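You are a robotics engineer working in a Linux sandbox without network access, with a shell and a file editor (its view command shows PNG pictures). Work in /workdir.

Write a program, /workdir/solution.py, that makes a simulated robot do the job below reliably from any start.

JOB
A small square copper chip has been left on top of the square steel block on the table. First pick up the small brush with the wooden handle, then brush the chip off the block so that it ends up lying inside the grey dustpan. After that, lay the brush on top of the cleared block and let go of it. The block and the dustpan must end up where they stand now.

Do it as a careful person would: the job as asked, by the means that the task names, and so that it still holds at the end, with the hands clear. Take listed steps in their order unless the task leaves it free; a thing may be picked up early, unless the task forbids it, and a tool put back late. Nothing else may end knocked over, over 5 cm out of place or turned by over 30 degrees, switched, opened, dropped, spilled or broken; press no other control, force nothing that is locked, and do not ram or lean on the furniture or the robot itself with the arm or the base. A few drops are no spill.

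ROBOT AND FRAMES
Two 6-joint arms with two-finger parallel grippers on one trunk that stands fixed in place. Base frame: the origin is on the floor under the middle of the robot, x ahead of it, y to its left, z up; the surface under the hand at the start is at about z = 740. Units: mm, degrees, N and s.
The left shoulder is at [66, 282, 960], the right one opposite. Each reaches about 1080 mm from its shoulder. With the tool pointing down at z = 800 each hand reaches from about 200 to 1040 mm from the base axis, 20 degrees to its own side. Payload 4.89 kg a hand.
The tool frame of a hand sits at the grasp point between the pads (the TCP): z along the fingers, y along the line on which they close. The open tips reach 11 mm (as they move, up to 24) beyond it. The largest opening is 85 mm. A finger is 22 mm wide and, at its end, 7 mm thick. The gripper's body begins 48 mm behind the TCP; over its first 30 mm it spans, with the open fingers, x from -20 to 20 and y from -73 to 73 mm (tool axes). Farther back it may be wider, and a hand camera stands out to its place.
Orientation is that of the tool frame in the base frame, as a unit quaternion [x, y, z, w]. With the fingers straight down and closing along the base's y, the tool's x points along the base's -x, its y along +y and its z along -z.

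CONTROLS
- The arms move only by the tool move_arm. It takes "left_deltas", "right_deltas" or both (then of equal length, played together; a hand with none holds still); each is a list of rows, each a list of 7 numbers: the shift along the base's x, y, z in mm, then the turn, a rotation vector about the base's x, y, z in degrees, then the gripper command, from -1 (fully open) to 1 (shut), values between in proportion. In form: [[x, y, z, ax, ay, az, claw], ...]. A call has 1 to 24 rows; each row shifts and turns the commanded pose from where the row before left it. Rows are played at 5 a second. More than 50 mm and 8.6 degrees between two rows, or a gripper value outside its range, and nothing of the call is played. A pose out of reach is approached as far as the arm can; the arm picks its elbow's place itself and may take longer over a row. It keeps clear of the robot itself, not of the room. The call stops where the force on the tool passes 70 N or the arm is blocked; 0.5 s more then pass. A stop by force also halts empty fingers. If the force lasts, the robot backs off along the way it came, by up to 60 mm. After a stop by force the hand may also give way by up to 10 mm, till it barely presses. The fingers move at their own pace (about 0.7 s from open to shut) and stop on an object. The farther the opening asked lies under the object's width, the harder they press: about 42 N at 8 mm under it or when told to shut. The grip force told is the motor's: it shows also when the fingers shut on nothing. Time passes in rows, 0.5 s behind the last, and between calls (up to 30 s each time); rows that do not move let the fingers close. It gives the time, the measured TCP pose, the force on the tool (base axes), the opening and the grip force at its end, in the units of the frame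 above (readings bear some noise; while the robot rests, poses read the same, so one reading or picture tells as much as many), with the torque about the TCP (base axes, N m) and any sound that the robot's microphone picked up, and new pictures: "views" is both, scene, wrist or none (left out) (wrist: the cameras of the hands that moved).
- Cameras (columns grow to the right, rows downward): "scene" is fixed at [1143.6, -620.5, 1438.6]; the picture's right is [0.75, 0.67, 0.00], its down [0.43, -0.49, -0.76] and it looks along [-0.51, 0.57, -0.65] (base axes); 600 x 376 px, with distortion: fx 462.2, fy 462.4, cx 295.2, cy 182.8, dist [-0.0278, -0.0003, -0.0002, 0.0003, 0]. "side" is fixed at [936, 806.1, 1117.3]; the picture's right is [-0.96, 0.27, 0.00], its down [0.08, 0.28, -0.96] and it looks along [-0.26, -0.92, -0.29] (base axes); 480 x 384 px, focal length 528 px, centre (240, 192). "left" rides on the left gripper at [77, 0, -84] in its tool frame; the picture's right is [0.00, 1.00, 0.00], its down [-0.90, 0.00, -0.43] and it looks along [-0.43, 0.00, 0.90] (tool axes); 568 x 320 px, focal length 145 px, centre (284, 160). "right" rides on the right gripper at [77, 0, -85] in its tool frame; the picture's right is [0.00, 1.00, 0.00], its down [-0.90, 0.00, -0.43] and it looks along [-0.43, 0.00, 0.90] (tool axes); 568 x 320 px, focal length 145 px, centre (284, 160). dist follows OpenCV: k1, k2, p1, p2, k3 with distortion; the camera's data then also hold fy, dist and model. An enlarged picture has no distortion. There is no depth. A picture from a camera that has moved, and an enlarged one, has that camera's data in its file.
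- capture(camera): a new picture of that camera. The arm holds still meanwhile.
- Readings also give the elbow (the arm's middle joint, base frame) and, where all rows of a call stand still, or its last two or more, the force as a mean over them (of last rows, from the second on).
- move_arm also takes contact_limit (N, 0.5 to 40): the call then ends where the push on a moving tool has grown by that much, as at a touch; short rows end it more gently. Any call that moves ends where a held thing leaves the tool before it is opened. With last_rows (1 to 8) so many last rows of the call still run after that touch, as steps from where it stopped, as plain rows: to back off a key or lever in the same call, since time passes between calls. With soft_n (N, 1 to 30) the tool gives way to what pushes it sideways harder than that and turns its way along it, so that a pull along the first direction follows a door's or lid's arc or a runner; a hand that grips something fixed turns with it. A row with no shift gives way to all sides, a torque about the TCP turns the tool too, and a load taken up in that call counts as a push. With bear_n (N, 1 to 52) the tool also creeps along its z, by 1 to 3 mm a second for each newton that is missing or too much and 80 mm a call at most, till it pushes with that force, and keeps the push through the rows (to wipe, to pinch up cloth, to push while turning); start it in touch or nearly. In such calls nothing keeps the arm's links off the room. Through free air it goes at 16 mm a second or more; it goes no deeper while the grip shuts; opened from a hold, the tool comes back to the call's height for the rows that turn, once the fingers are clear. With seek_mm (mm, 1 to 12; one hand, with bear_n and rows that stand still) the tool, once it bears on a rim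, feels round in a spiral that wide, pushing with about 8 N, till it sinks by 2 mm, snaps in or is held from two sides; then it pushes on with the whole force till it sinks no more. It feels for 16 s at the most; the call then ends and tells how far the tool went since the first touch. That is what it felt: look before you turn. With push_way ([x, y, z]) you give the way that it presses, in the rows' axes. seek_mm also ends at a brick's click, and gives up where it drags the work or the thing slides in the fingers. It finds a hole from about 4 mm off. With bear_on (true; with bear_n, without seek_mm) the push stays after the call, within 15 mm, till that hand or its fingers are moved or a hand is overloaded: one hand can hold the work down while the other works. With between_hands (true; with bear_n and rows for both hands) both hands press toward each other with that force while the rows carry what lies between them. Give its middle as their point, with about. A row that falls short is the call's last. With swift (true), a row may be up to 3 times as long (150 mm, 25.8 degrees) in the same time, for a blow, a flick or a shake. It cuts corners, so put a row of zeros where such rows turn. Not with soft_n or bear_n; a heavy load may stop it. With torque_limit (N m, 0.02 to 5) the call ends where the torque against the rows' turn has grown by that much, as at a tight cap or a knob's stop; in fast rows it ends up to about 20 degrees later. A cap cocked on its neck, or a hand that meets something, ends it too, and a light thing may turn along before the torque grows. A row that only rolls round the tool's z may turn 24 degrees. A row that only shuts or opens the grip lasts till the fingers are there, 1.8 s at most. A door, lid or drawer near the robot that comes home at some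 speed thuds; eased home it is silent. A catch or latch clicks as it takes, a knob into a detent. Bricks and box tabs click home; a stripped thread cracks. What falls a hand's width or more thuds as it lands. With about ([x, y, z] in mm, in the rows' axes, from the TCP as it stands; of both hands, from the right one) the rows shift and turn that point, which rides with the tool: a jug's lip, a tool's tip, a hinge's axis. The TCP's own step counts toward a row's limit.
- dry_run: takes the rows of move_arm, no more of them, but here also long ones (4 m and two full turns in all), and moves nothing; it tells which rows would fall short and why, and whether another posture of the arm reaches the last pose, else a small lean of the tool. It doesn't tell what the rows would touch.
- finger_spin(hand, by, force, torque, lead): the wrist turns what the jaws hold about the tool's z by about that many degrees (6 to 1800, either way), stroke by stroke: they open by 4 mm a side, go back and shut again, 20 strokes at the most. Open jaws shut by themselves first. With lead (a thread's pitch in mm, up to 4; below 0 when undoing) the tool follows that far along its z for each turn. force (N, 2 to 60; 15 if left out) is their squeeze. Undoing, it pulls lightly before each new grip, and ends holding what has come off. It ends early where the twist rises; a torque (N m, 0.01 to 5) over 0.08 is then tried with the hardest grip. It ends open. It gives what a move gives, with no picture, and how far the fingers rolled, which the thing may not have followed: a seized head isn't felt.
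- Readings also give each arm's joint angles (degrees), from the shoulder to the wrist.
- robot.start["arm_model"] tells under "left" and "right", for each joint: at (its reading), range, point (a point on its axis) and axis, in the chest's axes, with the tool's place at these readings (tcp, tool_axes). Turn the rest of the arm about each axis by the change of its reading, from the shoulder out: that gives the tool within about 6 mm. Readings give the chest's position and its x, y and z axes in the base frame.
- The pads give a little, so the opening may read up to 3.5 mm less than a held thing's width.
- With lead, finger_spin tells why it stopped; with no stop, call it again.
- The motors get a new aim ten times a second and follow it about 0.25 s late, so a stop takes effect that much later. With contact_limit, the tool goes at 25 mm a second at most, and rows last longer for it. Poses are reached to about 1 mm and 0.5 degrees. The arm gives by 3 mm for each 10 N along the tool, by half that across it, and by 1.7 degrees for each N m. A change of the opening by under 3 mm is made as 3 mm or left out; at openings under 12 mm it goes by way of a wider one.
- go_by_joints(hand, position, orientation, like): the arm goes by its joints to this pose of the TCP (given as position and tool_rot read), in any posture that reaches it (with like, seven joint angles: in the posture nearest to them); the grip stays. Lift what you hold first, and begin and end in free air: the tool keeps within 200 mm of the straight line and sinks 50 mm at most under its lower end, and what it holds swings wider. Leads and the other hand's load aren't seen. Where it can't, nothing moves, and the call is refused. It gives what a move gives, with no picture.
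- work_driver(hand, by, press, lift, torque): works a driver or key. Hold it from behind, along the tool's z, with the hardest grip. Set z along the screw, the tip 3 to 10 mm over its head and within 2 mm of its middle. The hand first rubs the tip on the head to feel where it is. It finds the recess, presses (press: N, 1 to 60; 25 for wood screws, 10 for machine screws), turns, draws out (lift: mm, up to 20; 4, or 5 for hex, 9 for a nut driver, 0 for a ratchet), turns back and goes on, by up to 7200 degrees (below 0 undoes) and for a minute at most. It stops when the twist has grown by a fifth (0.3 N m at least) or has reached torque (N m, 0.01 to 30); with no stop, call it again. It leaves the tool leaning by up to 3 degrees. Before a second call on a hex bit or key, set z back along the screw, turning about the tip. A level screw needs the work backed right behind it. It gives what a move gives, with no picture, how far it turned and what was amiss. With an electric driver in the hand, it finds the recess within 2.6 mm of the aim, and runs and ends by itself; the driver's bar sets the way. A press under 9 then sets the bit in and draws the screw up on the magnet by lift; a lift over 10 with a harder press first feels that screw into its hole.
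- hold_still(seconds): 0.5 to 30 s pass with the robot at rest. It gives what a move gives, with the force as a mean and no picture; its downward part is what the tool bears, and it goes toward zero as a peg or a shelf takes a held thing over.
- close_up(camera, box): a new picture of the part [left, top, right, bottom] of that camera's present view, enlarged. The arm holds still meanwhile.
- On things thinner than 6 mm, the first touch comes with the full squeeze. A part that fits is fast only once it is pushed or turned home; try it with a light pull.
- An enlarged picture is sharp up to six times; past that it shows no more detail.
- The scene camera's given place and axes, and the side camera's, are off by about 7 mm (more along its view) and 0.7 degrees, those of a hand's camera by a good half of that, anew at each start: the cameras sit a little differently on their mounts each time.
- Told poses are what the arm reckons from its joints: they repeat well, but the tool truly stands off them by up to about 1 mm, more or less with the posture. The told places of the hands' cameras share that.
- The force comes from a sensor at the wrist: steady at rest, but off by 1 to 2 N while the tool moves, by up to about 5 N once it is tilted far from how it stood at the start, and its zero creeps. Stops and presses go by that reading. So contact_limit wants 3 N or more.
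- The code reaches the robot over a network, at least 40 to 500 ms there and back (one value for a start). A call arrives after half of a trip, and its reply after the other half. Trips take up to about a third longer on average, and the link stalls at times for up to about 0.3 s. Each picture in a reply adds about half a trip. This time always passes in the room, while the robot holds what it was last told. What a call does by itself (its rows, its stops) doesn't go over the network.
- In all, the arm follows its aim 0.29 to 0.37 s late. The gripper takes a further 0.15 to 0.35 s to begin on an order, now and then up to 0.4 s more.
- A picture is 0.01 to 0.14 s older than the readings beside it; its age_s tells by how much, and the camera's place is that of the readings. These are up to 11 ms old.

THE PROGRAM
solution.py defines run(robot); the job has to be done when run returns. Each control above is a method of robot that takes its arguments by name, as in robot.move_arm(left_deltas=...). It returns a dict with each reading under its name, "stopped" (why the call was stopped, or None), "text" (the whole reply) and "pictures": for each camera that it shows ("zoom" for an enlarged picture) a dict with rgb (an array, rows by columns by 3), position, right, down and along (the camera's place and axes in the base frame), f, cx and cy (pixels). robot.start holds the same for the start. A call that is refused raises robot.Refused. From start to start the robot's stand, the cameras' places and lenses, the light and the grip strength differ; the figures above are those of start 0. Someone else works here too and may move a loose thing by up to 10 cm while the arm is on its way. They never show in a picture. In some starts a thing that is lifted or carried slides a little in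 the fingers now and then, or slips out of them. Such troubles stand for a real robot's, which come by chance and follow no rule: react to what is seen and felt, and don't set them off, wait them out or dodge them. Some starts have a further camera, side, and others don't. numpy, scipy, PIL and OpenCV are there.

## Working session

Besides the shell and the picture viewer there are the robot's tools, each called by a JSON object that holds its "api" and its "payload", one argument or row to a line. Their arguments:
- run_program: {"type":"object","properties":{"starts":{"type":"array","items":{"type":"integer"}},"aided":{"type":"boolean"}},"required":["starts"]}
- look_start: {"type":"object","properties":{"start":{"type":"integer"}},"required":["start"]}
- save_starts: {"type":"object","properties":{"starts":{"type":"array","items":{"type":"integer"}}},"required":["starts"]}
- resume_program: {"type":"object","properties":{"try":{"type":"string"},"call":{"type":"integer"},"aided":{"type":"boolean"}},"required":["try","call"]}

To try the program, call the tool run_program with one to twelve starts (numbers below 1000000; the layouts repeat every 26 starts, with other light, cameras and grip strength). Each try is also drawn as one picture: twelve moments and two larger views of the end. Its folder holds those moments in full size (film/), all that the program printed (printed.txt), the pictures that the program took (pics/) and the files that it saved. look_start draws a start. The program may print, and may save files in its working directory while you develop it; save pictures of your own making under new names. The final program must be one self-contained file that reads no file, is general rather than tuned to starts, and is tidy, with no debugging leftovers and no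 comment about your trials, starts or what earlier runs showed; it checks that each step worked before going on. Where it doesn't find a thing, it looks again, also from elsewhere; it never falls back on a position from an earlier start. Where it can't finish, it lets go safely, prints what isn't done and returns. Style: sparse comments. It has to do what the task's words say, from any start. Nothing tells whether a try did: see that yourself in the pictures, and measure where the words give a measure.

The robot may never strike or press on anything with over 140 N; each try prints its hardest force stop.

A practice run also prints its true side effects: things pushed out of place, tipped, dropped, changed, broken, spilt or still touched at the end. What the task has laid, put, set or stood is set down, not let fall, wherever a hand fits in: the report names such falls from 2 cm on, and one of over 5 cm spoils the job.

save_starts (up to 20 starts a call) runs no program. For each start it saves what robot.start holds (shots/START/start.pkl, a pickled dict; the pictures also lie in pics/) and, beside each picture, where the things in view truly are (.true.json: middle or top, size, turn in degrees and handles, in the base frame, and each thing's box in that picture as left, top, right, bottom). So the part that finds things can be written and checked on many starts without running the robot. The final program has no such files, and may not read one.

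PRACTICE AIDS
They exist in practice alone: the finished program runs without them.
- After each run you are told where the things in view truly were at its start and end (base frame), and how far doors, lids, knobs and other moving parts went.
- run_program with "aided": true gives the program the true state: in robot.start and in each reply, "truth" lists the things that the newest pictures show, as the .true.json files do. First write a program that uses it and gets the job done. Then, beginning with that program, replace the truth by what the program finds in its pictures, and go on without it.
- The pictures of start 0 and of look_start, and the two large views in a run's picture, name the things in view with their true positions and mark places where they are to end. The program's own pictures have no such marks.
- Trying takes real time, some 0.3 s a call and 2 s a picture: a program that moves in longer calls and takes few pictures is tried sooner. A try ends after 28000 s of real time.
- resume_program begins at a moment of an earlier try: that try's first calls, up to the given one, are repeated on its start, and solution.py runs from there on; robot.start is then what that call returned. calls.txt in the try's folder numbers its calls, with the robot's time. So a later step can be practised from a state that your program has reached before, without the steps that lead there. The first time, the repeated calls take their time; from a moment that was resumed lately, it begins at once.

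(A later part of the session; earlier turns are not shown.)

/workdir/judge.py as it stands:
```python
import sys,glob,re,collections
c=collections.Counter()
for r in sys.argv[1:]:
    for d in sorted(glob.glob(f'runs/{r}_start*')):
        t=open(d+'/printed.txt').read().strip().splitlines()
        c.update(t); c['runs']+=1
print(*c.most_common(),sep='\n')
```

{"api": "run_program", "payload": {
  "starts": [20007,31415,48611,77777,123456,200003,345678,424242,555551,690017,808080,999983]
}}

```text
start 20007: the program ran to its end; ended at 310 s after 154 calls; force stops 0; side effects: none; picture: runs/028_start20007/film.png
truly, at the start (base frame, mm): brass brush middle [780.0, 235.0, 750.0], turned -180.0 degrees; copper offcut middle [800.0, 20.0, 773.0], turned 90.0 degrees; dustpan top [900.0, -220.0, 745.0], turned 90.0 degrees; steel bench block middle [800.0, 20.0, 755.0], turned 90.0 degrees
truly, at the end (base frame, mm): brass brush middle [801.0, 21.0, 780.0], turned -180.0 degrees; copper offcut middle [894.0, -206.0, 747.0], turned 90.0 degrees; dustpan top [900.0, -219.0, 745.0], turned 90.0 degrees; steel bench block middle [800.0, 20.0, 755.0], turned 90.0 degrees; dustpan middle [900.0, -257.0, 772.0], turned 90.0 degrees
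Trying again: the left hand lost its hold.
Done.

start 31415: the program ran to its end; ended at 123 s after 82 calls; force stops 0; side effects: none; picture: runs/028_start31415/film.png
truly, at the start (base frame, mm): brass brush middle [780.0, 285.0, 750.0], turned -180.0 degrees; copper offcut middle [800.0, 70.0, 773.0], turned 90.0 degrees; dustpan top [900.0, -170.0, 745.0], turned 90.0 degrees; steel bench block middle [800.0, 70.0, 755.0], turned 90.0 degrees; dustpan middle [900.0, -208.0, 772.0], turned 90.0 degrees
truly, at the end (base frame, mm): brass brush middle [799.0, 72.0, 780.0], turned 180.0 degrees; copper offcut middle [894.0, -155.0, 747.0], turned 91.0 degrees; dustpan top [900.0, -169.0, 745.0], turned 90.0 degrees; steel bench block middle [800.0, 70.0, 755.0], turned 90.0 degrees; dustpan middle [900.0, -207.0, 772.0], turned 90.0 degrees
Done.

start 48611: the program ran to its end; ended at 141 s after 93 calls; force stops 0; side effects: none; picture: runs/028_start48611/film.png
truly, at the start (base frame, mm): brass brush middle [780.0, 235.0, 750.0], turned -180.0 degrees; copper offcut middle [800.0, 20.0, 773.0], turned 90.0 degrees; dustpan top [900.0, -220.0, 745.0], turned 90.0 degrees; steel bench block middle [800.0, 20.0, 755.0], turned 90.0 degrees; dustpan middle [900.0, -258.0, 772.0], turned 90.0 degrees
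truly, at the end (base frame, mm): brass brush middle [800.0, 22.0, 780.0], turned -180.0 degrees; copper offcut middle [893.0, -205.0, 747.0], turned 90.0 degrees; dustpan top [899.0, -220.0, 745.0], turned 90.0 degrees; steel bench block middle [800.0, 20.0, 755.0], turned 90.0 degrees; dustpan middle [899.0, -258.0, 772.0], turned 90.0 degrees
Trying again: the brush is not where it was.
Done.

start 77777: the program ran to its end; ended at 145 s after 96 calls; force stops 0; side effects: none; picture: runs/028_start77777/film.png
truly, at the start (base frame, mm): brass brush middle [780.0, 235.0, 750.0], turned -180.0 degrees; copper offcut middle [800.0, 20.0, 773.0], turned 90.0 degrees; dustpan top [900.0, -220.0, 745.0], turned 90.0 degrees; steel bench block middle [800.0, 20.0, 755.0], turned 90.0 degrees; dustpan middle [900.0, -258.0, 772.0], turned 90.0 degrees
truly, at the end (base frame, mm): brass brush middle [800.0, 22.0, 780.0], turned 179.0 degrees; copper offcut middle [895.0, -206.0, 747.0], turned 90.0 degrees; dustpan top [899.0, -219.0, 745.0], turned 90.0 degrees; steel bench block middle [800.0, 20.0, 755.0], turned 90.0 degrees; dustpan middle [899.0, -257.0, 772.0], turned 90.0 degrees
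Trying again: the dustpan slid in the fingers.
Done.

start 123456: the program ran to its end; ended at 223 s after 136 calls; force stops 0; side effects: none; picture: runs/028_start123456/film.png
truly, at the start (base frame, mm): brass brush middle [780.0, 235.0, 750.0], turned -180.0 degrees; copper offcut middle [800.0, 20.0, 773.0], turned 90.0 degrees; dustpan top [900.0, -220.0, 745.0], turned 90.0 degrees; steel bench block middle [800.0, 20.0, 755.0], turned 90.0 degrees; dustpan middle [900.0, -258.0, 772.0], turned 90.0 degrees
truly, at the end (base frame, mm): brass brush middle [800.0, 23.0, 780.0], turned 180.0 degrees; copper offcut middle [900.0, -207.0, 747.0], turned 90.0 degrees; dustpan top [900.0, -219.0, 745.0], turned 90.0 degrees; steel bench block middle [800.0, 20.0, 755.0], turned 90.0 degrees; dustpan middle [900.0, -257.0, 772.0], turned 90.0 degrees
Trying again: the left hand lost its hold.
Trying again: the brush met nothing to rest on.
Done.

start 200003: the program ran to its end; ended at 136 s after 93 calls; force stops 0; side effects: none; picture: runs/028_start200003/film.png
truly, at the start (base frame, mm): brass brush middle [780.0, 235.0, 750.0], turned -180.0 degrees; copper offcut middle [800.0, 20.0, 773.0], turned 90.0 degrees; dustpan top [900.0, -220.0, 745.0], turned 90.0 degrees; steel bench block middle [800.0, 20.0, 755.0], turned 90.0 degrees; dustpan middle [900.0, -258.0, 772.0], turned 90.0 degrees
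truly, at the end (base frame, mm): brass brush middle [800.0, 22.0, 780.0], turned 180.0 degrees; copper offcut middle [895.0, -205.0, 747.0], turned 91.0 degrees; dustpan top [901.0, -220.0, 745.0], turned 90.0 degrees; steel bench block middle [800.0, 20.0, 755.0], turned 90.0 degrees; dustpan middle [901.0, -258.0, 772.0], turned 90.0 degrees
Trying again: the brush is not where it was.
Done.

start 345678: the program ran to its end; ended at 162 s after 81 calls; force stops 0; side effects: none; picture: runs/028_start345678/film.png
truly, at the start (base frame, mm): brass brush middle [780.0, 235.0, 750.0], turned -180.0 degrees; copper offcut middle [800.0, 20.0, 773.0], turned 90.0 degrees; dustpan top [900.0, -220.0, 745.0], turned 90.0 degrees; steel bench block middle [800.0, 20.0, 755.0], turned 90.0 degrees; dustpan middle [900.0, -258.0, 772.0], turned 90.0 degrees
truly, at the end (base frame, mm): brass brush middle [800.0, 26.0, 780.0], turned 180.0 degrees; copper offcut middle [899.0, -199.0, 747.0], turned 90.0 degrees; dustpan top [900.0, -220.0, 745.0], turned 90.0 degrees; steel bench block middle [800.0, 20.0, 755.0], turned 90.0 degrees; dustpan middle [900.0, -257.0, 772.0], turned 90.0 degrees
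Done.

start 424242: the program ran to its end; ended at 151 s after 88 calls; force stops 0; side effects: none; picture: runs/028_start424242/film.png
truly, at the start (base frame, mm): brass brush middle [780.0, 185.0, 750.0], turned -180.0 degrees; copper offcut middle [800.0, -30.0, 773.0], turned 90.0 degrees; dustpan top [900.0, -270.0, 745.0], turned 90.0 degrees; steel bench block middle [800.0, -30.0, 755.0], turned 90.0 degrees; dustpan middle [900.0, -308.0, 772.0], turned 90.0 degrees
truly, at the end (base frame, mm): brass brush middle [800.0, -27.0, 780.0], turned 180.0 degrees; copper offcut middle [900.0, -257.0, 747.0], turned 90.0 degrees; dustpan top [902.0, -270.0, 745.0], turned 90.0 degrees; steel bench block middle [800.0, -30.0, 755.0], turned 90.0 degrees; dustpan middle [902.0, -308.0, 772.0], turned 90.0 degrees
Trying again: the brush is not where it was.
Done.

start 555551: the program ran to its end; ended at 131 s after 78 calls; force stops 0; side effects: none; picture: runs/028_start555551/film.png
truly, at the start (base frame, mm): brass brush middle [780.0, 185.0, 750.0], turned -180.0 degrees; copper offcut middle [800.0, -30.0, 773.0], turned 90.0 degrees; dustpan top [900.0, -270.0, 745.0], turned 90.0 degrees; steel bench block middle [800.0, -30.0, 755.0], turned 90.0 degrees; dustpan middle [900.0, -308.0, 772.0], turned 90.0 degrees
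truly, at the end (base frame, mm): brass brush middle [800.0, -29.0, 780.0], turned 180.0 degrees; copper offcut middle [900.0, -257.0, 747.0], turned 91.0 degrees; dustpan top [901.0, -270.0, 745.0], turned 90.0 degrees; steel bench block middle [800.0, -30.0, 755.0], turned 90.0 degrees; dustpan middle [901.0, -308.0, 772.0], turned 90.0 degrees
Done.

start 690017: the program ran to its end; ended at 128 s after 82 calls; force stops 0; side effects: none; picture: runs/028_start690017/film.png
truly, at the start (base frame, mm): brass brush middle [780.0, 185.0, 750.0], turned -180.0 degrees; copper offcut middle [800.0, -30.0, 773.0], turned 90.0 degrees; dustpan top [900.0, -270.0, 745.0], turned 90.0 degrees; steel bench block middle [800.0, -30.0, 755.0], turned 90.0 degrees; dustpan middle [900.0, -308.0, 772.0], turned 90.0 degrees
truly, at the end (base frame, mm): brass brush middle [800.0, -28.0, 780.0], turned 180.0 degrees; copper offcut middle [897.0, -259.0, 747.0], turned 90.0 degrees; dustpan top [900.0, -270.0, 745.0], turned 90.0 degrees; steel bench block middle [800.0, -30.0, 755.0], turned 90.0 degrees; dustpan middle [900.0, -308.0, 772.0], turned 90.0 degrees
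Done.

start 808080: the program ran to its end; ended at 123 s after 79 calls; force stops 0; side effects: none; picture: runs/028_start808080/film.png
truly, at the start (base frame, mm): brass brush middle [780.0, 185.0, 750.0], turned -180.0 degrees; copper offcut middle [800.0, -30.0, 773.0], turned 90.0 degrees; dustpan top [900.0, -270.0, 745.0], turned 90.0 degrees; steel bench block middle [800.0, -30.0, 755.0], turned 90.0 degrees
truly, at the end (base frame, mm): brass brush middle [800.0, -28.0, 780.0], turned 180.0 degrees; copper offcut middle [899.0, -256.0, 747.0], turned 90.0 degrees; dustpan top [901.0, -270.0, 745.0], turned 90.0 degrees; steel bench block middle [800.0, -30.0, 755.0], turned 90.0 degrees; dustpan middle [901.0, -308.0, 772.0], turned 90.0 degrees
Done.

start 999983: the program ran to its end; ended at 151 s after 95 calls; force stops 0; side effects: none; picture: runs/028_start999983/film.png
truly, at the start (base frame, mm): brass brush middle [780.0, 235.0, 750.0], turned -180.0 degrees; copper offcut middle [800.0, 20.0, 773.0], turned 90.0 degrees; dustpan top [900.0, -220.0, 745.0], turned 90.0 degrees; steel bench block middle [800.0, 20.0, 755.0], turned 90.0 degrees
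truly, at the end (base frame, mm): brass brush middle [802.0, 27.0, 780.0], turned 180.0 degrees; copper offcut middle [899.0, -202.0, 747.0], turned 90.0 degrees; dustpan top [901.0, -220.0, 745.0], turned 90.0 degrees; steel bench block middle [800.0, 20.0, 755.0], turned 90.0 degrees; dustpan middle [901.0, -258.0, 772.0], turned 90.0 degrees
Trying again: the brush is not where it was.
Done.
```

```bash
cd /workdir && cmp solution.py good_026.py && echo "same as tested build" && python3 -m py_compile solution.py && echo compiles && wc -l solution.py && grep -nE "open\(|pickle|truth|imwrite|np\.save|np\.load" solution.py; python3 judge.py 026 027 028 2>&1 | cut -c1-220 | tail -120
```

```text
same as tested build
compiles
1096 solution.py
('Done.', 36)
('runs', 36)
('Trying again: the brush is not where it was.', 13)
('Trying again: the left hand lost its hold.', 11)
('Trying again: the dustpan slid in the fingers.', 5)
('Trying again: the brush met nothing to rest on.', 1)
```

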